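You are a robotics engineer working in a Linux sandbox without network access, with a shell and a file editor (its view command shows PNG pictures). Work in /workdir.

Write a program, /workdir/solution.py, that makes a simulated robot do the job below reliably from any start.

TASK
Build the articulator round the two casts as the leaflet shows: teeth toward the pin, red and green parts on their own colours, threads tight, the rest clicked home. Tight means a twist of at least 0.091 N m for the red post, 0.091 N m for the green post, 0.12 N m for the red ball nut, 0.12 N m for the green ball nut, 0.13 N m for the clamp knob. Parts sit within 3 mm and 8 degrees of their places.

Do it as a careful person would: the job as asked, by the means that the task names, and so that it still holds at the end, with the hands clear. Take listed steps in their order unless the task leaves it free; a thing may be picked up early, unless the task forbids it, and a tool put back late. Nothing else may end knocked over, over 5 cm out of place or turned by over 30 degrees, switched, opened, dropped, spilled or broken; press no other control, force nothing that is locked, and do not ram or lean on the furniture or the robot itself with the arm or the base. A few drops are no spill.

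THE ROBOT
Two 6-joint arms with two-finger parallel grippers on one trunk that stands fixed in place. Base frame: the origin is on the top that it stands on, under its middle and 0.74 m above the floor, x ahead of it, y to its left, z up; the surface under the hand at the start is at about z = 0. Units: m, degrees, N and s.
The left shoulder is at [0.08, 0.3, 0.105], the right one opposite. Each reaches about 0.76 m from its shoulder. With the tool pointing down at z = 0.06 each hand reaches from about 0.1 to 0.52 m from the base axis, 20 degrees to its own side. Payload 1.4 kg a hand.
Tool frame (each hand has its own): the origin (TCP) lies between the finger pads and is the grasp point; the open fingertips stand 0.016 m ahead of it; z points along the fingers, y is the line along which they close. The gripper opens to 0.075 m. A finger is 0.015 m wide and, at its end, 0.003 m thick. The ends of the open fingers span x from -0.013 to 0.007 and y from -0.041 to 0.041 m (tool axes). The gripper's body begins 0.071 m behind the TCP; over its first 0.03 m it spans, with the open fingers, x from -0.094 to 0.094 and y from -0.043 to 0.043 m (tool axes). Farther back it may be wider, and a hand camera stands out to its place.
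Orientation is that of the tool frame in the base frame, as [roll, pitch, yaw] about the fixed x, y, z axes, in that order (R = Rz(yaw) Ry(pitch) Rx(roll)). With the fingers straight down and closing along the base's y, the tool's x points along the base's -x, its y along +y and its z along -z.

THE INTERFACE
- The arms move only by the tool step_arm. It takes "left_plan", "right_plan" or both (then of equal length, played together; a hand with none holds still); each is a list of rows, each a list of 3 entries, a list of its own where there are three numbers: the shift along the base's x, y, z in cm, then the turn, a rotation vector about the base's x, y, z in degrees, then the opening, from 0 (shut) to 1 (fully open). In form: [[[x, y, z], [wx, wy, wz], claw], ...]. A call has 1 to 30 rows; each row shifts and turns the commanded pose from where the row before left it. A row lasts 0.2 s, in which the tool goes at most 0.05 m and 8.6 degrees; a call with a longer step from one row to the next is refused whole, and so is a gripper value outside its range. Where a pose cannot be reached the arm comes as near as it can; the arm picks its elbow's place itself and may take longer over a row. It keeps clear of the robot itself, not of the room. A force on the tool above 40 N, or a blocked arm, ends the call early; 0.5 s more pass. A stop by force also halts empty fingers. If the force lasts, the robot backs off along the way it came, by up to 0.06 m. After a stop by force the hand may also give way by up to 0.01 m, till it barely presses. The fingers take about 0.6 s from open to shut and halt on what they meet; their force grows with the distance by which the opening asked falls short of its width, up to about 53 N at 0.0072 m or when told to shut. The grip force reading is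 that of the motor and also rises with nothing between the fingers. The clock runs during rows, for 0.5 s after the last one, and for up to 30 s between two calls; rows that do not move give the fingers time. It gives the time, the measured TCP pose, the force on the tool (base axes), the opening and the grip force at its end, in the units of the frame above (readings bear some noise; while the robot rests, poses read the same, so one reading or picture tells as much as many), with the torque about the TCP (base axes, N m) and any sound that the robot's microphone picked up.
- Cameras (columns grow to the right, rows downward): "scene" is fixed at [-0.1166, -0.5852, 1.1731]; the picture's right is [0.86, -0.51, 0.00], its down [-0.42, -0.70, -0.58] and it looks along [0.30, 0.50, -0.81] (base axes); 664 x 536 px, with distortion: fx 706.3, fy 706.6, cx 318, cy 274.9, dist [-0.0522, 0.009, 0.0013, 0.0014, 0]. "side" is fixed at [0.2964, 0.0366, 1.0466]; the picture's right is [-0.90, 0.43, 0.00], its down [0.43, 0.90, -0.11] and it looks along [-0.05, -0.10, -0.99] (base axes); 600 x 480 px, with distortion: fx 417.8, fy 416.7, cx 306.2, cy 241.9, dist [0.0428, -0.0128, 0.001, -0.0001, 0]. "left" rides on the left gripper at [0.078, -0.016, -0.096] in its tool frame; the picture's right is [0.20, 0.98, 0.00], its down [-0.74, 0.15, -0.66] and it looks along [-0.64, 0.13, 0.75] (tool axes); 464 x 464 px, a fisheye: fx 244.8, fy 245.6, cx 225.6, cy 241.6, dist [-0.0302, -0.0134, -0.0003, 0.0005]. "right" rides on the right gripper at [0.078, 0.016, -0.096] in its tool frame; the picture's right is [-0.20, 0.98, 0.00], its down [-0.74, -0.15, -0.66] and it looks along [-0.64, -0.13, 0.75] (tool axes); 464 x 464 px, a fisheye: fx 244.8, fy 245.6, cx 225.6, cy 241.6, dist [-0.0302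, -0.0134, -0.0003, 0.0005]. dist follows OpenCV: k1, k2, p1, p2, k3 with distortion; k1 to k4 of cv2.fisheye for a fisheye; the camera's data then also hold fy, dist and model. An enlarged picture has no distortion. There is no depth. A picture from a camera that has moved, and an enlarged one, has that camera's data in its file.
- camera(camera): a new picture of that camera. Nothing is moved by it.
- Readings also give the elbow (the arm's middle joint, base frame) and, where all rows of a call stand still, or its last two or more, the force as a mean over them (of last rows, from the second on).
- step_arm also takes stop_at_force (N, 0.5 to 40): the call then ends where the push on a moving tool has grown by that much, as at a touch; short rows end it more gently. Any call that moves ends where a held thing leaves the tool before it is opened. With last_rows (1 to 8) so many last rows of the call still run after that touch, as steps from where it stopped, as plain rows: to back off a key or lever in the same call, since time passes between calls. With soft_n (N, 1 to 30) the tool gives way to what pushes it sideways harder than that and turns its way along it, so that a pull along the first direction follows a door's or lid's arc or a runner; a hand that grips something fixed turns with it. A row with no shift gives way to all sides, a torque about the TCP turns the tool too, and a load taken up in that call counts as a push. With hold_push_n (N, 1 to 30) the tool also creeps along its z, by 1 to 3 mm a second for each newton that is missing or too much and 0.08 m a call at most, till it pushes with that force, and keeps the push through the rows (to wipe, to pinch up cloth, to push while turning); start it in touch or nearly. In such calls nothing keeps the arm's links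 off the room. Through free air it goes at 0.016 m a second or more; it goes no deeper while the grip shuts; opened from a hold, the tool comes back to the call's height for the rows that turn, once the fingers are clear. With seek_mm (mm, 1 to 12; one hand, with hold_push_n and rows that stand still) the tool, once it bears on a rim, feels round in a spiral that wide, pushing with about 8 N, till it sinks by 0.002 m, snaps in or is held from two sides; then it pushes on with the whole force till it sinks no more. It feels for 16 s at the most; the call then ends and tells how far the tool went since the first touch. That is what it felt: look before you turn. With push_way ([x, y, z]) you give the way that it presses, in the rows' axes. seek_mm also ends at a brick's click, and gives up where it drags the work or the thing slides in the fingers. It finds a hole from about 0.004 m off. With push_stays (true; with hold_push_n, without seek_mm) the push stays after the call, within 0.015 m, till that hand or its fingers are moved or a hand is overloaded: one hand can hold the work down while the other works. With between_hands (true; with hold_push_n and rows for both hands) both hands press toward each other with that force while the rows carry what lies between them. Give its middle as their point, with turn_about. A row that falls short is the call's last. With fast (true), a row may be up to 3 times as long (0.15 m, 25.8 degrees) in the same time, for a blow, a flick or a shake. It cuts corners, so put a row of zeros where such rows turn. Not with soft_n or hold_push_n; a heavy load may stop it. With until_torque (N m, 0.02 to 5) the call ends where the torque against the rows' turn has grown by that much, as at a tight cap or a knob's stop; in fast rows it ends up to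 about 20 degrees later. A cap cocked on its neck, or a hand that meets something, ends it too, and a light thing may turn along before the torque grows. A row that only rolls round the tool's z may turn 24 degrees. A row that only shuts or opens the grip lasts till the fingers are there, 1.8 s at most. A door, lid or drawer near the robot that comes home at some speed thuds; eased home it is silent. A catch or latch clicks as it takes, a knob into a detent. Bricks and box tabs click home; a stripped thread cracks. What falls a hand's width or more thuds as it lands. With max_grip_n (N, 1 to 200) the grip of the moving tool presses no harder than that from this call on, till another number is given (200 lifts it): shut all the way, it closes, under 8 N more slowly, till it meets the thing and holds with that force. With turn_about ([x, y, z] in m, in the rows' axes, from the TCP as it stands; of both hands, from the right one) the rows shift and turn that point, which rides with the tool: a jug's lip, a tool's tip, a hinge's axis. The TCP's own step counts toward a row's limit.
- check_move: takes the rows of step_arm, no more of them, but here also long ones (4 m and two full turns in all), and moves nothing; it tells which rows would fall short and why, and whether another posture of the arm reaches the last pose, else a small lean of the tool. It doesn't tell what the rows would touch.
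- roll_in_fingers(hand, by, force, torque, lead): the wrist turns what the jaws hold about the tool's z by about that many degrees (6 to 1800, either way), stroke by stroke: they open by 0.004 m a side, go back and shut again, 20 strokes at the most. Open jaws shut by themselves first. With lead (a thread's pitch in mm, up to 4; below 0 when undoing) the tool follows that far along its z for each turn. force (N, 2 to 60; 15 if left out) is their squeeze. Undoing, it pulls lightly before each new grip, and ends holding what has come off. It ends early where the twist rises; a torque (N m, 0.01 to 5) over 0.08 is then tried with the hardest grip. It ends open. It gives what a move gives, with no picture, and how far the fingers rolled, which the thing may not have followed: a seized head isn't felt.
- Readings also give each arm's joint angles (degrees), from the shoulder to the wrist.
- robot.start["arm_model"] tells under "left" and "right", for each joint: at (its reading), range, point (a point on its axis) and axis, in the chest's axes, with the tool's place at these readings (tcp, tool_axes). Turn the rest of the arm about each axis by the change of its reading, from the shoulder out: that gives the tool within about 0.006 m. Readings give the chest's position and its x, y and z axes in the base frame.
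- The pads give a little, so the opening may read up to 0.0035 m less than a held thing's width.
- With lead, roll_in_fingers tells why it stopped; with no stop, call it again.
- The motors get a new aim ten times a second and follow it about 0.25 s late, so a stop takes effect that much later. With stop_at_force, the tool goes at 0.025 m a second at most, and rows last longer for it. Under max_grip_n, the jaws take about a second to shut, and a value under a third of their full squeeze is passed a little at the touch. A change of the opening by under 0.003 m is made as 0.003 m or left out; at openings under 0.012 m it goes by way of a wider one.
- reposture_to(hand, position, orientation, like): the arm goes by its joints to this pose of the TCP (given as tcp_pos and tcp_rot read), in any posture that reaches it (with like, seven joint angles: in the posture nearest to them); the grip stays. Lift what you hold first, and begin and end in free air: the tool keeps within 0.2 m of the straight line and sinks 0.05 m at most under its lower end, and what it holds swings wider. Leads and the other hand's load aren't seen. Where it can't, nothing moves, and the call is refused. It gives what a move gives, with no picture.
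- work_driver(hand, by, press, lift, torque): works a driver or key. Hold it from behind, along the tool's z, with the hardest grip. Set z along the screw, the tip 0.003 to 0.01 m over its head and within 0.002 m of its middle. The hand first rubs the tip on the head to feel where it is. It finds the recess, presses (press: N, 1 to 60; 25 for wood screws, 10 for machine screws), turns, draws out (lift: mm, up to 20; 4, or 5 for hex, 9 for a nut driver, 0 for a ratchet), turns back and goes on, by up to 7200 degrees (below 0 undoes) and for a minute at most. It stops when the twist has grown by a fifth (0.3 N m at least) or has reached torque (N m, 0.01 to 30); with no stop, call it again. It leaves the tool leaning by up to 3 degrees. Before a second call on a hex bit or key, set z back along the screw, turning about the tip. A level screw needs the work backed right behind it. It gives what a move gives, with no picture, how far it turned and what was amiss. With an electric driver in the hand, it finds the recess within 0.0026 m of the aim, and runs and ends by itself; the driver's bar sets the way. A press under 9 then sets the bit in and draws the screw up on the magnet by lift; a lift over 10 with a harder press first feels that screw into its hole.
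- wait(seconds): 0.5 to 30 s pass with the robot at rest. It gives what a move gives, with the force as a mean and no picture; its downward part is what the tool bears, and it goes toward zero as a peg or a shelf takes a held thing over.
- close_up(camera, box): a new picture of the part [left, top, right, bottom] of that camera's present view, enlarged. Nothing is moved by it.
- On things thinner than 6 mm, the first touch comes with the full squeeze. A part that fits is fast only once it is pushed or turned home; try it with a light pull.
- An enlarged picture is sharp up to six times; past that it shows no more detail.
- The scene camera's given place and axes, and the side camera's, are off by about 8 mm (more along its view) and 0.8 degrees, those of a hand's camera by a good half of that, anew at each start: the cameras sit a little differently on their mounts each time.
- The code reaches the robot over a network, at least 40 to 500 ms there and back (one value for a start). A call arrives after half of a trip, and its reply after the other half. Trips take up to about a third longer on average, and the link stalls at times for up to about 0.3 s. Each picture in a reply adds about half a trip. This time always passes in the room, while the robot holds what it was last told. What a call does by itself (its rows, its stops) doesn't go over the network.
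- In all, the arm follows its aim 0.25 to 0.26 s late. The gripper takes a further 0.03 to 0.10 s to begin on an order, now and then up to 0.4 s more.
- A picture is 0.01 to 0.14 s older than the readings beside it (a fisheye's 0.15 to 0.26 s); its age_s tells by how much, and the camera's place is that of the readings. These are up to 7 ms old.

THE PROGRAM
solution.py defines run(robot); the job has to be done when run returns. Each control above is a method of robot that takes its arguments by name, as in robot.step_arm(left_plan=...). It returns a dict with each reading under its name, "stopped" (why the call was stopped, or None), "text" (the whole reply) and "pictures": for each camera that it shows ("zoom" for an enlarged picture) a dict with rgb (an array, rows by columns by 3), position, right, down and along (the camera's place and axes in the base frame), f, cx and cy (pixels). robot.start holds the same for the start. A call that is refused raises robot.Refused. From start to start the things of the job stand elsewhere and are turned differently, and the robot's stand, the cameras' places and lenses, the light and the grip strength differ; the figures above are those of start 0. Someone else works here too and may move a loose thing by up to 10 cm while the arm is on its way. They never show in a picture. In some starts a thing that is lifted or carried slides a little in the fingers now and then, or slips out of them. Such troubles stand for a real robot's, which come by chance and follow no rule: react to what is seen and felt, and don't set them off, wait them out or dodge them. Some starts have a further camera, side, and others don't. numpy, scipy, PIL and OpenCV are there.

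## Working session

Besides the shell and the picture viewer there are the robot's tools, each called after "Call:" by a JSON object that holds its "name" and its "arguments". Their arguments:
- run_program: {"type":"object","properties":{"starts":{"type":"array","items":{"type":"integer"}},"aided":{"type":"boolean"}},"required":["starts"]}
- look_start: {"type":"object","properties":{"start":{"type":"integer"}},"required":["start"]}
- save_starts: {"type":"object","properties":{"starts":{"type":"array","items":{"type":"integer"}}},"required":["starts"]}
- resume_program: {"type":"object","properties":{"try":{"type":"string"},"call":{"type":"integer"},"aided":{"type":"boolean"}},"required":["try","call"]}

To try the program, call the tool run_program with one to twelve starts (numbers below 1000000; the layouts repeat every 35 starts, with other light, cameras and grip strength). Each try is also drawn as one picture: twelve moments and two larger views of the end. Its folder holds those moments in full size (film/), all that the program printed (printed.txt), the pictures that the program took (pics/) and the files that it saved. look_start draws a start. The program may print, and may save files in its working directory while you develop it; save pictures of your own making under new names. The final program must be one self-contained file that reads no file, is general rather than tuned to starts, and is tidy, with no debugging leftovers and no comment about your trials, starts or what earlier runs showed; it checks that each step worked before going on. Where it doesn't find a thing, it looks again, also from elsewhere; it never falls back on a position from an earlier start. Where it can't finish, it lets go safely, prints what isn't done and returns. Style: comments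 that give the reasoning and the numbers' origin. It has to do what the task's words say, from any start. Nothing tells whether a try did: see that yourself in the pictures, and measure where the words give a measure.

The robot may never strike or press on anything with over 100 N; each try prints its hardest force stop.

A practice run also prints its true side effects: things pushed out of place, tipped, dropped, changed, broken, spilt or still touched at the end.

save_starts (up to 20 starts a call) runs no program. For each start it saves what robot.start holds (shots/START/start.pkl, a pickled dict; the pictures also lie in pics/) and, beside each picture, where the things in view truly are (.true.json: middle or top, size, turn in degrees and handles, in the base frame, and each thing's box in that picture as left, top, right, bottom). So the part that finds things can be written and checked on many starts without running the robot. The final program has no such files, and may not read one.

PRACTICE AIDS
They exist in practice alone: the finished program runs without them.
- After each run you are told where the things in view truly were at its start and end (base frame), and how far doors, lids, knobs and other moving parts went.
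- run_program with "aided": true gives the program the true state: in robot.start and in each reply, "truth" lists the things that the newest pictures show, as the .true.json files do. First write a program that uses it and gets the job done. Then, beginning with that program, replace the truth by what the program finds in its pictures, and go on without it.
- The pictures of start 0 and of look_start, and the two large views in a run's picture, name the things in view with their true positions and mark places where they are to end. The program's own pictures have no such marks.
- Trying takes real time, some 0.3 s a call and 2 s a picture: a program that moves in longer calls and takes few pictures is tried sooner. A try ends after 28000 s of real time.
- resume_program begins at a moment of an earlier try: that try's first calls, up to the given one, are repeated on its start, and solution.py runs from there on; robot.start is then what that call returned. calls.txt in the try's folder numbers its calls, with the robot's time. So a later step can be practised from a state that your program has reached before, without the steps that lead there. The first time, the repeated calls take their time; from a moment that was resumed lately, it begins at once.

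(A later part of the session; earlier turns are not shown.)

```bash
cd /workdir && cat src/66_plan.py
```

```text
# ======================================================================================
# Planning: which hand takes a part and how, where it is set down if it has to change hands or be
# turned over, and which way the arm goes. Prices are in units of "somewhat awkward".
# ======================================================================================

FINGER_PLAY = 5 * MM                                    # between an open finger and the part
SWEEP_PLAY = 5 * MM                                     # more opening, for swinging back round a part
DRAW = 0.035                                            # straight up, this frees the guide pin from its sleeve
SHORT = 4 * MM                                          # the last aiming is done this far above a touch
REGRIP = 4.0                                            # the price of setting a part down on the way
DARING = 100.0                                          # and of coming so near the robot that it may refuse

# take: the tool's pose, in the part's axes, as the fingers shut from opening to width; held: the same once
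# they have. place: the tool's pose for letting go, which is at the part's seat if the move is final.
Move = namedtuple("Move", "arm take opening width held place final")


def opening_for(width):
    return np.minimum(width + 2 * FINGER_PLAY, FULL_OPENING)


def leans(grips):
    """How far from upright each grip holds the hand when the part is in its seat."""
    return np.arccos(-grips.pose[:, 2, 2].clip(-1, 1))


def spun(part, T):
    """The poses that look the same as T. The first of a round part has its y level."""
    first = math.atan2(T[2, 1], T[2, 0]) if part.spins == ROUND else 0.0
    return T @ pose(rotation=rot(np.outer(first + np.arange(part.spins) * 2 * math.pi / part.spins, Z)))


def level_grips(part, places):
    """For each of a part's poses, which of its grips have both pads at about the same height."""
    return np.abs(places[:, 2, :3] @ part.grips.pose[:, :3, 1].T) < (0.2 if part.spins == ROUND else 0.75)


def tool_prices(bench, arm, part, places, grips, widths, lift, exact=True, play=FINGER_PLAY):
    """The price of each of the grips on a part that has the pose of the same number; the hand must
    also be able to rise by lift. Unless exact, nothing but the bench top counts as in the way."""
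    tools = places @ grips
    prices = np.full(len(tools), np.inf)
    keep = np.flatnonzero(tools[:, 2, 2] < -0.25)
    q = inverse(arm.side, tools[keep])
    room = np.minimum(arm.room(q), arm.room(inverse(arm.side, shifted(tools[keep], Z * lift))))
    keep, q, room = (array[room > 2 * DEG] for array in (keep, q, room))
    local = finger_spheres(opening_for(widths[keep]))
    fingers, hand = placed(tools[keep], local), placed(tools[keep], hand_spheres(arm.side))
    low, bulk = ((spheres[..., 2] - spheres[..., 3]).min(-1) for spheres in (fingers, hand))
    fine = (low > 0.8 * MM) & (bulk > 3 * MM)
    keep, q, room, local, fingers, bulk = (array[fine] for array in (keep, q, room, local, fingers, bulk))
    if not len(keep):
        return prices
    # An upright hand at half reach, far from the joints' ends, sags least and can still be corrected.
    tilt = np.arccos(-tools[keep, 2, 2].clip(-1, 1))
    reach = np.linalg.norm((tools[keep, :3, 3] - ARM_BASE[arm.side])[:, :2], axis=1)
    price = (tilt / (45 * DEG)) ** 2 + 2 * ramp(room, 12 * DEG, 2 * DEG) ** 2 + (np.abs(reach - 0.3) / 0.2) ** 2
    price += 0.3 * (q[:, 4] / (45 * DEG)) ** 2 + 3 * ramp(arm.from_shunned(q), 35 * DEG, 10 * DEG)
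    if exact:
        touch = bench.clearance(fingers, [part])
        beside = np.min([bench.clearance(fingers + (0, 0, rise, 0), [part]) for rise in (0.005, 0.02, 0.04)], 0)
        own = apply(grips[keep], local[..., :3])
        own = (part.shape.distance(own.reshape(-1, 3)).reshape(own.shape[:2]) - local[..., 3]).min(1)
        bulk, robot = bench.arm_clearances(arm, q, local, bench.robot_besides(arm, arm.partner.parking), [part])
        price += 3 * ramp(beside, 6 * MM, 0) ** 2 + 20 * ramp(robot, SHYNESS + CAP, -CAP) + DARING * (robot < 12 * MM)
        price += 6 * ramp(own, FINGER_PLAY - 1.5 * MM, -1.5 * MM) ** 2
        price[(np.minimum(touch, beside) < 0.6 * MM) | (own < play - 1.5 * MM) | (bulk < 3 * MM) | (robot < -6 * MM)] = np.inf
    prices[keep] = price + 3 * ramp(bulk, CAP, 0) ** 2
    return prices


def grip_prices(bench, part, T, lift, exact=True):
    """For each arm and each grip on a part at T: the price, and the pose like T that it is had at."""
    places, grips = spun(part, T), part.grips
    prices = np.full((len(bench.arms), len(places), len(grips.pose)), np.inf)
    spin, grip = np.nonzero(level_grips(part, places))
    for number, arm in enumerate(bench.arms):
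        if len(spin) and np.linalg.norm(T[:2, 3] - ARM_BASE[arm.side][:2]) < 0.75:
            prices[number, spin, grip] = tool_prices(bench, arm, part, places[spin], grips.pose[grip],
                                                     grips.width[grip], lift, exact)
    return prices.min(1), places[prices.argmin(1)]


def price_when_due(bench, part, T):
    """The price of taking a part from T once all the parts before it are built in."""
    earlier = [(other, other.parent, other.value) for other in bench.parts[:bench.parts.index(part)] if not other.home]
    for other, _, _ in earlier:
        other.parent, other.value, other.home = bench.frame, other.seat, True
    price = grip_prices(bench, part, T, DRAW)[0].min()
    for other, parent, value in earlier:
        other.parent, other.value, other.home = parent, value, False
    return price


def gets_hemmed_in(bench, part):
    """Whether the articulator, as it grows, will make a part much harder to take than it is now."""
    later = price_when_due(bench, part, part.T)
    return later > REGRIP and later >= grip_prices(bench, part, part.T, DRAW)[0].min() + REGRIP


def free_places(bench, part):
    """Poses in which a part can be set down on bare bench, each with the price of its being cramped."""
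    room = bench.room
    taken = room.taken | room.outline(bench.located([part]), 0)
    free = cv2.distanceTransform((~taken).astype(np.uint8), cv2.DIST_L2, 5) * room.CELL

    def free_at(points):
        cells = room.cells(points).round().astype(int).clip(0, np.subtract(room.shape, 1))
        return free[cells[..., 0], cells[..., 1]]
    spots = at_height(np.mgrid[0.08:0.45:0.012, -0.55:0.55:0.012].reshape(2, -1).T, 0)
    worth = np.minimum(free_at(spots), part.shape.radius + 0.035) - 0.06 * np.hypot(spots[:, 0] - 0.24, spots[:, 1])
    places = []
    for _ in range(7):
        spot = spots[worth.argmax()]
        worth[np.linalg.norm(spots - spot, axis=1) < 0.07] = -1
        for up, price in part.layings:
            turns = 1 if abs(up[2]) > 0.999 and part.spins == ROUND else 8
            for T in shifted(part.resting(up, np.arange(turns) * 2 * math.pi / turns), spot):
                gap = free_at(apply(T, part.shape.spheres[:, :3])).min()
                if gap > 0.012:
                    places.append((T, price + 2 * ramp(gap, 0.035, 0.012)))
    return places


def allowed_to(arm, T, opening):
    """Whether the robot would let a hand come straight down to a pose."""
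    return arm.would_pass(inverse_leaning(arm.side, shifted(T, np.outer((0.05, 0.025, 0), Z))), opening)


def vetted(bench, part, prices, places):
    """Where every grip is a daring one, the robot is asked which of the best it would allow."""
    if prices.min() < DARING:
        return prices
    allowed = np.full(prices.shape, np.inf)
    for number, grip in np.transpose(np.unravel_index(np.argsort(prices, None)[:40], prices.shape)):
        if np.isinf(prices[number, grip]) or np.isfinite(allowed).sum() == 5:
            break
        if allowed_to(bench.arms[number], places[number, grip] @ part.grips.pose[grip], opening_for(part.grips.width[grip])):
            allowed[number, grip] = prices[number, grip]
    return allowed


def plan_move(bench, part, seat):
    """The first move of the cheapest way to bring a part to its seat, or without a seat just out of the
    way; None if there is none."""
    grips = part.grips
    start, start_poses = grip_prices(bench, part, part.T, DRAW)
    start = vetted(bench, part, start + grips.price, start_poses)

    def move(total, poses, final):
        arm, grip = np.unravel_index(total.argmin(), total.shape)
        take, width = inv(part.T) @ start_poses[arm, grip] @ grips.pose[grip], grips.width[grip]
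        return Move(bench.arms[arm], take, opening_for(width), width, take, poses[arm, grip] @ grips.pose[grip], final)
    if np.isinf(start.min()):
        return None
    goal = np.full(start.shape, np.inf)
    if seat is not None:
        goal, goal_poses = grip_prices(bench, part, seat, part.travel + SHORT)
        # A leaning hand sees the seat badly, and its soft wrist cannot push straight down.
        goal += (leans(grips) / (22 * DEG)) ** 2
        direct = start + goal
        if direct.min() <= start.min() + (goal + grips.price).min() + REGRIP:
            return move(direct, goal_poses, True) if np.isfinite(direct.min()) else None
    # Each free place is first priced roughly, and exactly once it comes out as the best first stop.
    places = free_places(bench, part)
    stops = np.array([grip_prices(bench, part, T, DRAW, exact=False)[0] + price for T, price in places])
    exact = {}
    while len(places):
        ahead, onward = goal, np.zeros(len(places))
        for _ in range(3 if seat is not None else 0):
            onward = (stops + ahead + grips.price).min((1, 2)) + REGRIP
            ahead = np.minimum(goal, (stops + onward[:, None, None]).min(0))
        totals = (start + stops).min((1, 2)) + onward
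        best = totals.argmin()
        if totals[best] >= (start + goal).min():
            break
        if best in exact:
            return move(start + stops[best], exact[best], False)
        T, price = places[best]
        prices, exact[best] = grip_prices(bench, part, T, DRAW)
        stops[best] = prices + price + (price_when_due(bench, part, T) if seat is None else 0)
    return move(start + goal, goal_poses, True) if np.isfinite((start + goal).min()) else None


def raking_grips(part, square, widths, ways):
    """Tool poses and openings that stray from square grips (base axes) in four ways, each from -1 to 1:
    how they lean across the line of closing, are skewed about the vertical, are open and are off centre."""
    lean, skew, wide, aside = ways.T
    openings = np.minimum(widths + 2 * MM + (FULL_OPENING - widths) * ((1 + wide) / 2) ** 2, FULL_OPENING)
    # The higher fingertip may be 3.5 mm up and still catch the part's side; skewed by up to 35 degrees,
    # the part is turned between the pads rather than pushed out of them.
    lean, skew = lean * np.minimum(7 * MM / openings, 18 * DEG), skew * 35 * DEG
    axes = rot(np.outer(skew, Z)) @ square[:, :3, :3] @ rot(np.outer(lean, X))
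    tips = apply(square, TIP[None])[:, 0] + unit(axes[:, :, 1] * (1, 1, 0)) * (aside * (openings - widths) / 2)[:, None]
    return pose(tips - axes @ TIP, axes), openings


def plan_raking(bench, part, seed):
    """Where no square grip has room, as in a corner or at the foot of an arm, the fingers may come askew,
    off centre and with no play: as they shut they rake the part into one of its grips. This is the best
    of some thousand such moves, drawn at random and then varied; or None."""
    random, places, options = np.random.default_rng(seed), spun(part, part.T), []
    spin, grip = np.nonzero(level_grips(part, places) & (places[:, 2, :3] @ part.grips.pose[:, :3, 2].T < -0.3))
    squares, widths = places[spin] @ part.grips.pose[grip], part.grips.width[grip]
    for arm in bench.arms if len(spin) else ():
        which, ways = random.integers(len(spin), size=4000), random.uniform(-1, 1, (4000, 4))
        for spread in (0.3, 0.15, 0.0):
            tools, openings = raking_grips(part, squares[which], widths[which], ways)
            prices = tool_prices(bench, arm, part, np.tile(part.T, (len(tools), 1, 1)), inv(part.T) @ tools,
                                 openings - 2 * FINGER_PLAY, DRAW, play=0.0)
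            prices += part.grips.price[grip[which]] + ways ** 2 @ (1, 3, 0, 1)
            for k in np.flatnonzero(np.isfinite(prices)):       # nothing else may get between the fingers
                shutting = placed(tools[k], finger_spheres(np.linspace(openings[k], widths[which[k]], 4)))
                prices[k] += np.inf if bench.clearance(shutting, [part]).min() < 0 else 0
            best = np.argsort(prices)[:min(20, np.isfinite(prices).sum())]
            options += [(prices[k], Move(arm, inv(part.T) @ tools[k], openings[k], widths[which[k]],
                                         inv(part.T) @ squares[which[k]], None, False)) for k in best]
            if not len(best):
                break
            which = np.repeat(which[best], 25)
            ways = random.normal(np.repeat(ways[best], 25, 0), spread).clip(-1, 1)
    for price, move in sorted(options, key=lambda option: option[0])[:40]:
        if price < DARING or allowed_to(move.arm, part.T @ move.take, move.opening):
            return move
    return None


def plan_push(bench, part, gripping):
    """The arm, tool pose (in the part's axes) and opening for pushing on a mounted part, as upright as may
    be: with the fingers round it if gripping is wished, else with the shut fingertips on top of it."""
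    axes = rot(np.outer(np.array([-30, -22, -14, -6, 6, 14, 22, 30]) * DEG, Y)) @ TOOL_DOWN
    # The lower edge of the fingertips, 5 mm from their middle, has to come on the axis, or it cocks the part.
    edges = axes @ TIP - 5 * MM * np.sign(axes[:, 2:, 0]) * axes[:, :, 0]
    pokes = Grips(pose(part.shape.high[2] * Z - edges, axes), np.full(len(axes), -2 * FINGER_PLAY), np.zeros(len(axes)))
    options = []
    for arm, ways in itertools.product(bench.arms, (part.grips, pokes)):
        for number in np.flatnonzero(leans(ways) < 31 * DEG):
            tools = spun(part, np.eye(4)) @ ways.pose[number]
            prices = tool_prices(bench, arm, part, np.tile(part.T, (ROUND, 1, 1)), shifted(tools, Z * 6 * MM * (ways is pokes)),
                                 np.full(ROUND, ways.width[number]), SHORT)
            prices += ways.price[number] + (leans(ways)[number] / (10 * DEG)) ** 2 + 10 * (gripping == (ways is pokes))
            options.append((prices.min(), arm, tools[prices.argmin()], float(opening_for(ways.width[number]))))
    price, *best = min(options, key=lambda option: option[0])
    if np.isinf(price):
        raise Setback(f"no hand can push the {part.name}")
    return best


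def plan_route(bench, arm, goal, needed=True):
    """A joint path to the goal that keeps clear of everything, by way of drawn-up postures if need be.
    Where the goal is needed, a path with less room to spare will do."""
    start = arm.wrist.q
    routes = [(start, goal)]
    for lean, wrist in itertools.product((-30, -10, 15), (80, 45)):
        first, last = drawn_up(start, lean, wrist), drawn_up(goal, lean, wrist)
        routes += [(start, (first + last) / 2, goal), (start, first, goal), (start, last, goal), (start, first, last, goal)]
    for rise in (0.04, 0.09):
        first, last = (inverse_leaning(arm.side, shifted(forward(arm.side, q), Z * rise)) for q in (start, goal))
        if arm.room(np.array([first, last])).min() > 0:
            middle = drawn_up((start + goal) / 2, -10, 60)
            routes += [(start, first, last, goal), (start, first, middle, last, goal), (start, last, goal),
                       (start, first, goal)]
    routes.sort(key=lambda route: np.linalg.norm(np.diff(route, axis=0), axis=1).sum())
    # Where none of these will do, as between the other arm and the articulator, one picked at random may.
    for scatter in np.random.default_rng(0).normal(0, 18 * DEG, (25 * needed, 2, 6)):
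        first, last = np.clip((start, goal) + scatter, JOINT_LOW + 10 * DEG, JOINT_HIGH - 10 * DEG)
        if min(first[2], last[2]) < STRETCHED:
            continue
        routes += [(start, first, drawn_up(goal, -20, 60), goal), (start, drawn_up(start, -20, 60), last, goal),
                   (start, first, last, goal)]
    best, least = None, -np.inf
    for stations in routes:
        path = joint_line(*stations)
        gaps = bench.moving_clearances(arm, path)
        # The ends are as close to things as they are; from there the gap has to widen.
        tips = forward(arm.side, path)[:, :3, 3]
        due = [gaps[:, [end]] - 3 * MM + 0.15 * np.linalg.norm(tips - tips[end], axis=1) for end in (0, -1)]
        spare = (gaps - np.minimum(np.minimum(*due), CAP - 2 * MM)).min()
        if spare >= 0:
            return path
        if needed and spare > least and gaps[0].min() > min(gaps[0, 0], gaps[0, -1], 6 * MM) - 2 * MM:
            best, least = path, spare
    if best is None:
        raise Setback("there is no free way for the arm")
    return best


def edges_shown(bench, arm, q, part, spheres):
    """How much of the edges near the foot of a part, and of what carries it, an arm's camera would see."""
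    tool = forward(arm.side, q)
    view = View(np.zeros((8, 8, 3)), 800, (0, 0), Node(tool @ arm.camera.mount.value), 1.0)
    view.blockers = np.vstack([spheres, placed(tool, PALM_SPHERES)])
    # The fingers are taken as 6 mm more and less open too, since the hand stops only near its goal.
    bodies = [body for body in bench.bodies() if body not in arm.fingers] + [
        Body(body.shape, tool @ shifted(body.value, Y * shift)) for body in arm.fingers for shift in (-6 * MM, 6 * MM)]
    amounts = []
    for body in (part, part.on):
        edges = Edges(view, body, list(dict.fromkeys(bodies + [body])), 12.0, everywhere=True)
        nearness = np.exp(-np.linalg.norm(apply(body.T, edges.points) - part.T[:3, 3], axis=1) / 0.06)
        amounts.append(edges.due @ nearness / edges.scale)
    return amounts


def plan_viewpoint(bench, arm, part, other_sight, later, twisted):
    """The way to a new posture from which an arm's camera sees the foot of a part and its seat as much across
    another line of sight as may be, clear of the spheres that the other arm will fill later. Or None."""
    def clear_of_other(q):
        bulk = [arm.ends(q), placed(forward(arm.side, q), hand_spheres(arm.side)), link_spheres(arm.side, q)]
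        return gap_between(np.concatenate(bulk, 1), later)
    foot = part.T[:3, 3]
    bearing = math.atan2(*(foot - ARM_BASE[arm.side])[1::-1])
    low, high = np.array([(-55, -50, 40, -75, -65, -105), (55, 75, 168, 80, 65, 105)]) * DEG
    if twisted:                                         # a seat near the arm's foot is only seen over the shoulder
        low, high = np.array([(-110, -60, 10, -83, -83, -110), (110, 90, 168, 83, 83, 110)]) * DEG
    q = np.random.default_rng(0).uniform(low, high, (200000 if twisted else 20000, 6))
    q[:, 0] += bearing
    cameras = forward(arm.side, q) @ arm.camera.mount.value
    eyes = cameras[:, :3, 3]
    distance, sights = np.linalg.norm(foot - eyes, axis=1), unit(foot - eyes)
    # Enlarged six times, a pixel is 0.7 mrad; nearer than 0.2 m the shapes' own errors matter more.
    doubt = np.hypot(distance, 0.2) / (np.linalg.norm(np.cross(sights, other_sight), axis=1) + 0.05)
    doubt *= 1 + 2 * (sights[:, 2] + 0.35) ** 2         # heights show best from 20 degrees over the level
    doubt[((sights * cameras[:, :3, 2]).sum(1) < math.cos(35 * DEG)) | (distance < 0.13) | (arm.room(q) < 5 * DEG)
          | (np.linalg.norm(eyes - arm.camera.T[:3, 3], axis=1) < 0.08)] = np.inf
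    best = np.zeros(0, int)
    for some in batches(np.argsort(doubt)[:np.isfinite(doubt).sum()], 200):
        if len(some) and len(best) < 90:
            some = some[bench.moving_clearances(arm, q[some]).min(0) > 0.017]
            best = np.r_[best, some[clear_of_other(q[some]) > 0.055]][:90]
    if not len(best):
        return None
    spheres = np.vstack([STAND_SPHERES, arm.partner.spheres(arm.partner.wrist.q)])
    shown = np.array([edges_shown(bench, arm, q[k], part, spheres) for k in best])
    shown = shown / (shown.max(0) + 1e-9) + (0.01, 0.2)
    free = np.array([(bench.room.distance(np.linspace(eyes[k], foot, 40)[:-6]) > 0).all() for k in best])
    best = best[np.argsort(doubt[best] / (shown[:, 0] * np.sqrt(shown[:, 1]) * (0.1 + free)))]
    for k, needed in [(k, False) for k in best[:16]] + [(k, True) for k in best[:4]]:
        with contextlib.suppress(Setback):
            path = plan_route(bench, arm, q[k], needed)
            if clear_of_other(path).min() > 0.035:      # so that the way back stays open too
                return path
    return None


def plan_putting_down(bench, arm):
    """The move that sets down what an arm holds, in the grip that it has. If the part has slid, the
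    fingertips may stand out below it, and it has to drop by that much."""
    part, free = arm.load, free_places(bench, arm.load)
    for drop, exact in ((2 * MM, True), (8 * MM, True), (8 * MM, False), (20 * MM, False)):
        options = []
        for T, price in free:
            places = shifted(spun(part, T), Z * drop)
            grips = np.tile(inv(part.value), (len(places), 1, 1))
            prices = tool_prices(bench, arm, part, places, grips, np.full(len(places), arm.held_width + 4 * MM), DRAW, exact)
            options.append((price + prices.min(), places[prices.argmin()] @ grips[0]))
        price, place = min(options, key=lambda option: option[0], default=(np.inf, None))
        if np.isfinite(price):
            return Move(arm, inv(part.value), arm.opening, arm.held_width, inv(part.value), place, False)
    raise Setback(f"there is no room to put the {part.name} down")


def plan_strokes(bench, part, seat):
    """The arm, width and tool poses of the longest sweep that turns a seated part clockwise."""
    grips, best = part.grips, None
    upright = np.flatnonzero(leans(grips) < 16 * DEG)
    places = seat @ pose(rotation=rot(np.outer(-np.arange(72) * 5 * DEG, Z)))
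    for arm, grip in itertools.product(bench.arms, upright):
        many = np.tile(grips.pose[grip], (72, 1, 1))
        prices = tool_prices(bench, arm, part, places, many, np.full(72, grips.width[grip] + SWEEP_PLAY), 2 * MM)
        first = np.argmax(prices)                       # joint 6 cannot make a whole turn, so there is a gap
        runs, count = ndimage.label(np.roll(prices, -first) < 4.5)
        for number in range(1, count + 1):
            spins = (np.flatnonzero(runs == number) + first) % 72
            spins = spins[max(0, len(spins) - 41) // 2:][:41]
            worth = len(spins) / 12 - prices[spins].mean() - grips.price[grip] - 8.5 * leans(grips)[grip]
            fingers = placed(places[spins] @ grips.pose[grip], finger_spheres(opening_for(grips.width[grip])))
            worth -= 2 * ramp(bench.clearance(fingers, [part]).min(), 5 * MM, 1 * MM)
            if len(spins) > 5 and (best is None or worth > best[0]):
                best = worth, arm, grips.width[grip], places[spins] @ grips.pose[grip]
    if best is None:
        raise Setback("no hand can turn the " + part.name)
    return best[1:]
```

```bash
cd /workdir && cat src/80_job.py
```

```text
# ======================================================================================
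# The job.
# ======================================================================================

ATTEMPTS = 10                                           # for each part, each from a new look and in a new way


def vantage(arm, point):
    """A posture high over the bench, from which the hand's camera looks down at a point."""
    way = point - ARM_BASE[arm.side]
    return drawn_up((math.atan2(way[1], way[0]), 0, 0, 0, 0, 0), np.interp(np.hypot(*way[:2]), (0.2, 0.45), (-32, 15)), 83)


class Job(Fitter):
    def __init__(self, robot):
        super().__init__(Bench(robot))
        self.move = None                                # the one that was begun last
        self.seeds = itertools.count()                  # so that a random search goes another way each time

    def look_over(self, camera, tile, parts=None, thorough=False):
        """Checks the known parts in a square of the bench, and seeks the missing ones there."""
        view = self.bench.look(camera, np.vstack([tile + square_around(TILE - 0.01), tile + 0.1 * Z]))
        if view is not None:
            self.bench.recheck(view)
            self.bench.search(view, tile, parts or self.bench.missing(), thorough)

    def survey(self):
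        """Calibrates each hand's camera by its own fingers, and then has all cameras look the bench over."""
        bench = self.bench
        for arm in bench.arms:
            tips = [(FINGER_FRONT * MM, way * (arm.width / 2 + out), z) for way in (-1, 1)
                    for out, z in ((0, 0.016), (0.016, -0.035))]
            self.see(arm.camera, [arm.fingers], apply(arm.wrist.T, tips))
            arm.follow(joint_line(arm.wrist.q, drawn_up(arm.wrist.q, 15, 83), arm.parking))
        tiles = sorted(TILES, key=lambda tile: np.hypot(1.5 * (tile[0] - 0.3), tile[1]))
        for camera in bench.fixed[::-1]:
            bench.glimpse(camera)
            for tile in tiles:
                if camera.sees(tile):
                    self.look_over(camera, tile)
        for arm in bench.arms:
            own = [tile for tile in TILES if tile[1] * ARM_BASE[arm.side][1] > 0
                   and np.linalg.norm((tile - ARM_BASE[arm.side])[:2]) > 0.12]
            for tile in sorted(own, key=lambda tile: -vantage(arm, tile)[0] * ARM_BASE[arm.side][1]):
                arm.follow(joint_line(arm.wrist.q, vantage(arm, tile)))
                self.look_over(arm.camera, tile)
                bench.glimpse(arm.camera)
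            arm.follow(joint_line(arm.wrist.q, arm.parking))
        bench.turn_rack()
        bench.room.carve(bench.located())
        for part in bench.located():
            part.score *= not bench.room.on_leaflet(part.T)
        bench.frame.home = True                         # the articulator is built where its lower frame stands

    def find(self, part):
        """Seeks a part that is not where it was: nearby first, and in its usual ways of lying first. The
        more finds have come to nothing, the better a match must be to cut the search short."""
        bench, part.best_score = self.bench, 0.0
        near, enough = part.T[:3, 3].clip(TILES[0], TILES[-1]), SURE + 0.07 * max(len(part.duds) - 1, 0)
        tiles = [near] + sorted(TILES, key=lambda tile: np.linalg.norm(tile - near))
        for count, thorough, least in ((5, False, enough), (7, True, LIKELY if len(part.duds) < 2 else enough),
                                       (len(tiles), False, SURE), (len(tiles), True, LIKELY)):
            for tile in tiles[:count]:
                arm = bench.arms[int(tile[1] < 0)]
                if np.linalg.norm((tile - ARM_BASE[arm.side])[:2]) < 0.15:
                    arm = arm.partner
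                self.travel(arm, vantage(arm, tile))
                for camera in [arm.camera, *bench.fixed]:
                    if part.score < enough and camera.sees(tile):
                        self.look_over(camera, tile, [part], thorough)
                if part.score >= enough:
                    break
            part.score = max(part.score, part.best_score - 0.07)
            if part.score >= least:
                bench.reconsider(arm.camera, part)
                return bench.room.forget([part])
        raise Setback(f"the {part.name} is nowhere to be seen")

    def find_articulator(self):
        """What has been built so far hides the lower frame, so it is sought as one thing."""
        bench, shape = self.bench, Shape()
        for part in bench.assembly():
            shape.include(part.shape, part.seat[:3, 3])
        whole = Part("articulator", shape.finish(), BLUE, (0, 0, 0))
        whole.value = bench.frame.value
        self.find(whole)
        bench.frame.value, bench.frame.score = whole.value, whole.score
        self.belief.add(bench.frame, free_spread(whole.T, 5 * MM, 0.5 * MM))
        bench.room.forget(bench.assembly())

    def find_at_seat(self, part):
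        """A part that was lost over its seat may well have dropped into place."""
        bench, part.offered = self.bench, False
        arm = bench.arms[int(bench.frame.T[1, 3] < 0)]
        self.travel(arm, vantage(arm, part.on.T[:3, 3]))
        self.need_articulator(arm.camera, *bench.fixed)
        for camera in [arm.camera, *bench.fixed]:
            seat = shifted(seat_of(part), Z * part.thread)
            view = bench.look(camera, apply(seat, part.shape.hull), 0.015)
            score, T = fit_alone(view, part, seat, bench.bodies([part])) if view else (0.0, seat)
            if score > LIKELY and np.linalg.norm((T - seat)[:2, 3]) < 5 * MM:
                part.score = score
                return bench.settle(part, part.thread)

    def carry(self, part, seat):
        """Picks a part up, and sets it down again unless the hold suits its seat. Tells whether a hold is
        possible at all."""
        move = plan_move(self.bench, part, seat)
        if move is not None:
            self.move = move
            if self.approach(move, part):
                self.pick(move, part)
                if not move.final:
                    self.set_down(move, part)
        return move is not None

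    def rake(self, part):
        """Gets a part out of a tight place and sets it down where there is room. Tells whether it could try."""
        bench, seed = self.bench, next(self.seeds)
        for _ in range(2):                              # the second plan goes by a near look at the gaps round it
            move = plan_raking(bench, part, seed)
            if move is None:
                return False
            self.move = move
            self.approach(move, part)
            bench.start_afresh()
            self.see(move.arm.camera, [bench.assembly([part]), [part]], part.T[:3, 3] + square_around(0.045))
        # With no play to spare, the fingers are lined up before they come beside the part too.
        over = Z * (top_of(part) - apply(part.T @ move.take, TIP)[2])
        self.close_in(move.arm, lambda: shifted(part.T @ move.take, over), TIP, lambda: self.see_part(move.arm, part),
                      0.9 * MM, 0.01)
        self.pick(move, part)
        self.set_down(plan_putting_down(bench, move.arm), part)
        return True

    def fetch(self, part, early=False):
        """Gets a part into a hold that suits its seat, first clearing away what lies on or against it.
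        If it is early for that, the part is only seen to lie where it can be taken later."""
        bench = self.bench
        for _ in range(12):
            if part.score < LIKELY:
                self.find(part)
            if early and not gets_hemmed_in(bench, part):
                return
            riders = bench.touching(bench.frame, -3 * MM * Z, 0) + bench.touching(part, -3 * MM * Z, 0)
            if (any(self.carry(other, None) for other in riders if other is not part)
                    or self.carry(part, None if early else seat_of(part))):
                if self.move.arm.load is part:
                    return
            elif part.cramped < 2 or not (any(self.carry(other, None) for other in bench.touching(part, 0, 0.03))
                                          or self.rake(part)):
                if part.cramped == 3:
                    part.score *= early                 # perhaps it does not lie as it seemed to
                    part.duds.append(part.T[:3, 3])
                    raise Setback(f"no hand can take the {part.name}")
                part.cramped += 1
                bench.room.give_way(part.T[:3, 3])
        raise Setback(f"the {part.name} cannot be brought into a hold that suits")

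    def make_room(self):
        """Moves parts that lie close to the lower frame while the hands can still reach across it."""
        for part in self.bench.parts[3:]:
            if part.score >= LIKELY and np.linalg.norm((part.T - self.bench.frame.T)[:2, 3]) < 0.25:
                try:
                    self.fetch(part, early=True)
                except Exception:                       # it is tried again when its turn has come
                    self.finish()
        self.finish()

    def install(self, part):
        """Carries on with a part from wherever it is: on the bench, in a hand, or on its pegs."""
        bench, cameras = self.bench, None
        if bench.frame.score < LIKELY:
            self.find_articulator()
        if part.offered and part.score < LIKELY:
            self.find_at_seat(part)
        if part.parent is not bench.frame:
            if not isinstance(part.parent, Wrist):
                self.fetch(part)
            cameras = self.mate(self.move, part)
        arm = self.move.arm
        # A click is proof enough, and so is a part that the fingers have felt at its seat in two strokes.
        if not (part.clicked or part.turned > 1.5 * FIRM_STROKE):
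            self.check_seat(arm, part, SEATED if part.loose else part.travel, cameras)
        self.park(arm.partner)
        if part.thread:
            self.tighten(part)
        elif not part.loose:
            # A tall part tips under a fingertip and jams, so it is first pressed with the fingers round it.
            for gripping in (part.shape.high[2] > 0.02, False, True, False):
                arm = arm if part.clicked else self.push_home(part, gripping)
            if not part.clicked:                        # till it has clicked, it stands over 1 mm too high
                self.check_seat(arm, part, 0.6 * MM)
                self.park(arm.partner)
        bench.settle(part)
        part.home = True

    def clear_hands(self, keep=None):
        """Gets the hands away from whatever they are at, and empties them of all but one part."""
        bench = self.bench
        for arm in bench.arms:
            arm.relax()
            if arm.load is not None and on_pegs(arm.load):
                self.let_go(arm, bench.frame)
            # Whatever the fingers are round, or have put a part into, straight up is the way out.
            for _ in range(3):
                if bench.moving_clearances(arm, arm.wrist.q[None])[0, 0] < 0.012:
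                    with contextlib.suppress(Setback):
                        self.rise(arm, 0.025)
        for arm in sorted(bench.arms, key=lambda arm: bool(self.move and arm is self.move.arm)):
            if arm.load not in (None, keep):
                self.set_down(plan_putting_down(bench, arm), arm.load)
            if arm.load is None:
                self.park(arm)

    def persist(self, part):
        """Installs a part, and begins again after a setback: every other time with a new grip."""
        for arm in self.bench.arms:
            arm.shunned.clear()
        for attempt in range(ATTEMPTS):
            try:
                if attempt:
                    self.clear_hands(keep=part if attempt % 2 and self.move and self.move.final else None)
                return self.install(part)
            except Exception as setback:                # also a refused call, or a fit that has no solution
                print(f"{part.name}, attempt {attempt + 1}: {setback}")
                self.belief.reject()
                for arm in self.bench.arms:             # so that it is done in another way the next time
                    if np.abs(arm.wrist.q - arm.parking).max() > 20 * DEG:
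                        arm.shunned.append(arm.wrist.q)
        raise Setback(f"the {part.name} could not be fitted")

    def finish(self):
        """Sets down whatever is still held and parks both arms, as far as that can be done."""
        for _ in range(4):
            self.belief.reject()
                return self.clear_hands()


def run(robot):
    job = Job(robot)
    try:
        job.survey()
        job.make_room()
        for part in job.bench.parts[1:]:
            job.persist(part)
    except Exception as setback:
        print("Given up:", setback)
    job.finish()
    left = [part.name for part in job.bench.parts[1:] if not part.home]
    print("Not done: " + ", ".join(left) if left else "The articulator is built.")
```

```bash
cd /workdir && cat src/70_hands.py; cat src/60_find.py
```

```text
# ======================================================================================
# Handling parts. Every touch is aimed by a picture that shows the hand and the part together.
# ======================================================================================

STANDOFF = 0.035                                        # from where a part or a seat is first looked at
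PAD_GIVE = 4.5 * MM                                     # the task allows the pads 3.5 mm
# A held part may slide, mostly along the pads and round the line of closing (tool axes).
SLIDE = np.array([2 * MM, 0.3 * MM, 2 * MM, 0.6 * DEG, 4 * DEG, 0.6 * DEG])


def twin_near(part, T, like):
    """Of the poses that look the same as T, the one that is nearest to another."""
    turn, step = yaw_of(inv(T) @ like), 2 * math.pi / part.spins
    return T @ pose(rotation=rot(Z * (turn if part.spins == ROUND else round(turn / step) * step)))


def top_of(part):
    return apply(part.T, part.shape.hull)[:, 2].max()


class Hands:
    """Picking up and setting down. Each step raises Setback where it has not worked."""

    def __init__(self, bench):
        self.bench, self.belief = bench, bench.belief

    def check_load(self, arm):
        """Fingers that have closed past a part's width have missed or lost it."""
        part = arm.load
        if part is not None and arm.width < arm.held_width - PAD_GIVE:
            self.let_go(arm)
            part.score = 0.0
            raise Setback(f"the {part.name} is not in the fingers")

    def go(self, arm, path, **options):
        """Follows a path. A posture in which the arm is stopped is avoided from then on."""
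        done = arm.follow(path, **options)
        self.check_load(arm)
        if not done:
            reached = np.linalg.norm(path - arm.wrist.q, axis=1).argmin()
            arm.shunned.append(path[min(reached + 4, len(path) - 1)])
            raise Setback("the arm was stopped")

    def rise(self, arm, height):
        self.go(arm, arm.line_to(shifted(arm.wrist.T, Z * height)), speed=0.012)

    def descend(self, arm, T):
        """Lines the tool up over a pose before it goes down to it."""
        over = shifted(T, Z * max(arm.wrist.T[2, 3] - T[2, 3], 0))
        if np.linalg.norm(difference(over, arm.wrist.T)[:2]) > 4 * MM and over[2, 3] > T[2, 3] + 3 * MM:
            self.go(arm, arm.line_to(over), speed=0.008)
        self.go(arm, arm.line_to(T), speed=0.008)

    def park(self, arm):
        if np.abs(arm.wrist.q - arm.parking).max() > 6 * DEG:
            self.go(arm, plan_route(self.bench, arm, arm.parking))

    def travel(self, arm, q):
        """A long move, with the other arm out of the way."""
        if not arm.room(q) > -2 * DEG:
            raise Setback("the arm does not reach")
        self.park(arm.partner)
        self.go(arm, plan_route(self.bench, arm, q))
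        arm.regain_aim()

    @staticmethod
    def above(arm, part, T):
        """The posture straight above a tool pose in which the fingertips are clear of a part."""
        return inverse_leaning(arm.side, shifted(T, Z * max(top_of(part) + 0.012 - apply(T, TIP)[2], STANDOFF)))

    def see(self, camera, groups, points, margin=0.012, least=FOUND):
        """Fits each group to a new picture of the points. Tells for each whether it was found."""
        view = self.bench.look(camera, points, margin)
        # The fingers' width vouches for a held part, so less of its edges will do.
        shares = [0.7 * least if isinstance(group[0].parent, Wrist) else least for group in groups]
        return [view is not None and (self.bench.observe(view, group, share) or 0) >= share
                for group, share in zip(groups, shares)]

    def see_part(self, arm, part, least=FOUND):
        """Looks at a part with a hand's camera, the wider the less sure its place is."""
        doubt = math.sqrt(np.trace(self.belief.doubt(part, arm.camera)[:3, :3]))
        return self.see(arm.camera, [[part]], apply(part.T, part.shape.hull), 0.008 + 2 * doubt, least)[0]

    @staticmethod
    def need_part(part, seen):
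        """A part that has been moved away, or was mistaken, has to be sought anew."""
        if not seen:
            part.score = 0.0
            part.duds.append(part.T[:3, 3])
            raise Setback(f"the {part.name} is not where it was")

    def see_load(self, arm):
        """Finds out how a part sits in the fingers now, allowing for a bigger slide if need be."""
        for scale in (1, 3):
            self.belief.loosen(arm.load, scale * SLIDE)
            if self.see_part(arm, arm.load):
                return
        raise Setback(f"the {arm.load.name} cannot be made out in the fingers")

    def close_in(self, arm, goal, point, watch, tolerance, radius):
        """Stops just above the tool pose goal(), and sets the other joints so that joint 2 alone will bring
        a point (tool axes) and all within a radius of it there. Returns the angle for joint 2."""
        self.descend(arm, shifted(goal(), Z * SHORT))
        for tries_left in range(4, -1, -1):
            watch()
            here, there = apply(arm.wrist.T, point), apply(goal(), point)
            turns = arm.fine_turns(here, there - here, difference(goal(), arm.wrist.T)[5])
            others = turns * (1, 0, 1, 1, 1, 1)
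            step = arm.point_jacobian(here) @ others
            if not tries_left or np.linalg.norm(step[:2]) + abs(step[5]) * radius < tolerance:
                break
            if np.linalg.norm(step[:3]) > 6 * MM:
                self.descend(arm, shifted(goal(), Z * SHORT))
            else:
                if here[2] + min(step[2], 0) - there[2] < 1.5 * MM:
                    others[1] = turns[1] + SHORT / arm.point_jacobian(here)[2, 1]
                arm.creep(others)
        if np.linalg.norm(step[:2]) > 5 * MM:
            raise Setback("the hand does not go where it is aimed")
        return turns[1]

    def approach(self, move, part):
        """Goes above a part and looks at it. Tells whether the move that was planned still suits."""
        arm, before = move.arm, part.T
        arm.opening = float(move.opening)
        self.travel(arm, self.above(arm, part, part.T @ move.take))
        self.bench.allow_for_nudge(part)
        # The few edges of a small part are more easily matched by chance.
        self.need_part(part, self.see_part(arm, part, FOUND + 0.06 * part.small))
        self.bench.reconsider(arm.camera, part)
        self.bench.rest_on_support(part)
        if part.spins == ROUND:                         # pictures tell nothing of its spin
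            part.value = twin_near(part, part.T, before)
        step = difference(part.T @ move.take, before @ move.take)
        return np.linalg.norm(step[:3]) < 7 * MM and np.linalg.norm(step[3:]) < 8 * DEG

    def pick(self, move, part):
        """Grips a part from just above it, lifts it, and checks it by width and by sight."""
        arm, seen = move.arm, [part.score >= SURE]
        angle = self.close_in(arm, lambda: part.T @ move.take, TIP, lambda: seen.append(self.see_part(arm, part)), 0.9 * MM, 0.01)
        self.need_part(part, any(seen))
        arm.creep(angle * np.eye(6)[1])
        arm.set_grip(0, max_grip_n=200)
        arm.load, arm.held_width, part.turned, part.cramped = part, move.width, 0.0, 0
        part.value = part.T @ move.take @ inv(move.held)
        self.belief.hand_over(part, arm.wrist)
        # Closing centres the part and squares it to the pads; it hardly moves it along them.
        self.belief.loosen(part, [1 * MM, 3 * MM, 0.7 * MM, 2 * DEG, 1.5 * DEG, 2 * DEG])
        self.check_load(arm)
        if arm.width > move.width + 3 * MM:
            self.let_go(arm)
            raise Setback(f"the fingers have not closed on the {part.name}")
        if part.spins == ROUND:
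            site, line = apply(part.T, part.shape.middle * Z), arm.wrist.T[:3, 1]
            self.belief.state(part, site, line, (arm.wrist.T[:3, 3] - site) @ line, 0.7 * MM, arm.wrist)
        self.rise(arm, DRAW + 5 * MM)
        self.see_load(arm)

    def let_go(self, arm, parent=None):
        """Opens only as far as is needed, so that the fingers touch nothing beside the part."""
        part, arm.load = arm.load, None
        arm.set_grip(opening_for(arm.held_width))
        self.belief.hand_over(part, parent)
        self.belief.loosen(part, np.repeat([1.5 * MM, 2 * DEG], 3))

    def withdraw(self, arm, part):
        self.rise(arm, max(top_of(part) + 0.012 - apply(arm.wrist.T, TIP)[2], 0.03))

    def set_down(self, move, part):
        """Puts a held part on the bench, and looks where it has come to rest."""
        arm, place = move.arm, move.place @ inv(move.held)
        self.travel(arm, inverse_leaning(arm.side, shifted(move.place, Z * STANDOFF)))
        self.belief.loosen(part, SLIDE)
        self.see_part(arm, part)
        self.descend(arm, shifted(twin_near(part, place, part.T) @ inv(part.value), Z * SHORT))
        corners, tips = apply(part.T, part.shape.hull), placed(arm.wrist.T, finger_spheres(arm.width))
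        drop = min(corners[:, 2].min(), (tips[:, 2] - tips[:, 3]).min()) + 1 * MM
        arm.sink(-drop / arm.point_jacobian(corners.mean(0))[2, 1])
        arm.relax()
        self.let_go(arm)
        self.withdraw(arm, part)
        self.belief.loosen(part, np.repeat([4 * MM, 5 * DEG], 3))
        if not self.see_part(arm, part):
            part.score = 0.0
            raise Setback(f"the {part.name} has not stayed where it was put")
        self.bench.rest_on_support(part)


# ======================================================================================
# Finding parts. A picture is redrawn as if the camera looked straight down, so that a part looks
# much the same wherever it lies, and the edges of each way that it can lie are slid over it.
# ======================================================================================

PLAN_SCALE = 0.7 * MM                                   # per pixel on the bench


def from_above(view, centre, half):
    """The square round a point of the bench, as the same eye would see it looking straight down."""
    eye, size = view.T[:3, 3], round(2 * half / PLAN_SCALE)
    camera = Node(inv(view.T) @ pose(eye, TOOL_DOWN), view.camera)
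    focal = eye[2] / PLAN_SCALE
    middle = size / 2 - ((centre - eye) @ TOOL_DOWN)[:2] / PLAN_SCALE
    grid = np.stack(np.meshgrid(np.arange(size), np.arange(size)), -1)
    ground = eye + np.dstack([(grid - middle) / focal, np.ones((size, size))]) @ TOOL_DOWN * eye[2]
    source = view.project(ground.reshape(-1, 3)).reshape(size, size, 2)
    above = View(sample(view.image, source[..., 0], source[..., 1]), focal, middle, camera, 1.0, blur=0.4)
    coarse = ground[::6, ::6]
    seen = view.unblocked(coarse.reshape(-1, 3)).reshape(coarse.shape[:2]) & (coarse[..., 0] > BENCH_EDGE)
    above.valid = view.shows(source) & (cv2.resize(seen.astype(np.uint8), (size, size)) > 0)
    return above


def silhouette(project, bodies, shape, margin):
    """The pixels of a picture of that shape which bodies cover, grown by a margin."""
    mask = np.zeros(shape, np.uint8)
    for body in bodies:
        T = body.T
        for corners in body.shape.corners:
            cv2.fillConvexPoly(mask, cv2.convexHull(project(apply(T, corners)).round().astype(np.int32)), 1)
    return cv2.dilate(mask, np.ones((2 * margin + 1, 2 * margin + 1))) > 0


def colour_match(view, body, others):
    """How well the faces of a body, away from their edges, have the colours that they should."""
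    corners = view.project(apply(body.T, body.shape.hull))
    low, high = corners.min(0).clip(0, view.size - 9), corners.max(0).clip(9, view.size)
    step = max(1.5, math.sqrt(np.prod(high - low)) / 24)
    u, v = np.meshgrid(np.arange(low[0], high[0], step), np.arange(low[1], high[1], step))
    _, colours, numbers = first_hit([body, *others], view.T[:3, 3], view.rays(np.c_[u.ravel(), v.ravel()]))
    colours = np.where(numbers == 0, colours, NONE).reshape(u.shape)
    total = weight = 0.0
    for colour in set(colours.ravel().tolist()) - {NONE, ANY}:
        inside = ndimage.binary_erosion(colours == colour)
        if inside.sum() > 3:                            # small faces count for more than their area
            total += math.sqrt(inside.sum()) * sample(view.face_likeness(colour), u, v)[inside].mean()
            weight += math.sqrt(inside.sum())
    return total / weight if weight else 0.0


def suggestions(above, part, rests, free):
    """Poses of a part that suit a picture from above, the best first. Its middle is sought only where
    the free pixels hold enough of its colour, or of edges if it is as grey as the bench."""
    shape, found = part.shape, []
    shrink = 2 if shape.radius < 0.055 else 4
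    content = above.plain_edges() if part.colour in (WHITE, STEEL) else above.face_likeness(part.colour)
    size = round(min(1.5 * shape.radius, 0.035) / PLAN_SCALE) | 1
    likely = (cv2.blur(content * free, (size, size)) > 0.07) & above.valid
    places = np.argwhere(likely[::shrink, ::shrink])[:, ::-1]
    for up in rests if len(places) else ():
        upright = abs(up[2]) > 0.999
        turn = 2 * math.pi / (part.spins if upright else 1)
        # Its rim turns by no more than the edge maps forgive, which is two of their pixels either way.
        count = 1 if upright and part.spins == ROUND else round(turn * shape.radius / (4.5 * shrink * PLAN_SCALE))
        # Over a window this wide, parallax moves its top against its foot by no more than that either.
        window = min(0.25, 6 * shrink * PLAN_SCALE * above.T[2, 3] / np.ptp(shape.hull @ up))
        windows = (places - places.min(0)) * shrink * PLAN_SCALE // window
        for number in np.unique(windows, axis=0):
            here = places[(windows == number).all(1)]
            middle = (here.min(0) + here.max(0)) // 2
            for T in part.resting(up, np.arange(count) * turn / count):
                mark = apply(T, shape.middle_of(part.colour))
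                body = Body(shape, shifted(T, above.on_level(middle * shrink, mark[2]) - mark))
                scores = Edges(above, body, [body], 3.0 * shrink, everywhere=True).slide(here - middle, shrink)
                for _ in range(2):
                    best = here[scores.argmax()]
                    found.append((scores.max(), shifted(T, above.on_level(best * shrink, mark[2]) - mark)))
                    scores[np.abs(here - best).max(1) * shrink * PLAN_SCALE < 0.015] = 0
    found.sort(key=lambda item: -item[0])
    kept = []                                           # no more than three tries at one place
    for score, T in found:
        middle = apply(T, shape.middle)
        if score > max(0.3, 0.6 * found[0][0]) and sum(np.linalg.norm(middle - other) < 0.015 for other in kept) < 3:
            kept.append(middle)
            yield T


def lies_flat(T):
    return np.abs(T[2, :3]).max() > 0.99


def free_spread(T, place, height):
    """Standard deviations for a part that rests on something. One that leans may lean more or less."""
    return [place, place, height] + [(0.5 if lies_flat(T) else 9) * DEG] * 2 + [8 * DEG]


def lowest_of(part, T):
    return apply(T, part.shape.hull)[:, 2].min()


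def slid_to(view, part, T, level):
    """The pose that looks the same in a view, but rests on a surface at that level."""
    sight = view.T[:3, 3] - apply(T, part.shape.middle)
    return shifted(T, sight / sight[2] * (level - lowest_of(part, T)))


def look_alikes(view, part):
    """The poses that a part's present one is mistaken for from afar: turned about, or either side up."""
    middle = apply(part.T, part.shape.middle)
    turns = yaw_of(part.T) + np.array([0, math.pi][:1 + (part.spins == 1)])
    poses = [T for up in part.rests if abs(up[2]) > 0.999 and up @ part.T[2, :3] < 0.99 for T in part.resting(up, turns)]
    if part.spins == 1 or part.T[2, 2] ** 2 < 0.99:
        poses.append(pose(rotation=rot(Z * math.pi)) @ part.T)
    return [slid_to(view, part, shifted(T, middle - apply(T, part.shape.middle)), lowest_of(part, part.T)) for T in poses]


def mark_shown(view, part, T, others):
    """How well the edges of a part's mark show: 0.4 or more where it is, and under 0.15 where it is not."""
    if part.mark is None:
        return 0.25
    body = Body(part.shape, T)
    edges = Edges(view, body, [body, *others], 2.0)
    near = np.linalg.norm(edges.points / MM - part.mark[:3], axis=1) < part.mark[3]
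    if near.sum() < 6:
        return 0.25
    edges.measure(3)
    return edges.misses(2.0)[2][near].mean()


def fit_alone(view, part, T, others):
    """Fits a part by itself, from a pose. Returns a score from 0 to 1, and the pose."""
    belief, body = Belief(), Body(part.shape, T)
    belief.add(body, free_spread(T, 2 * MM, 4 * MM))
    (found, count), = fit(belief, view, [body], others, reach=8, slide=False)
    if found < 0.25 * count:
        return 0.0, T
    whole = Edges(view, body, [body], everywhere=True, blocked=False).due.sum()
    score = found / (0.6 * count + 0.4 * whole + 4) * colour_match(view, body, others)
    if part.spins == ROUND and part.mark:               # a disc that is seen edge on looks like any stripe
        score *= 0.6 + 0.4 * ramp(abs(unit(view.T[:3, 3] - T[:3, 3]) @ body.T[:3, 2]), 0.1, 0.35)
    return score, slid_to(view, part, body.T, lowest_of(part, T))
```

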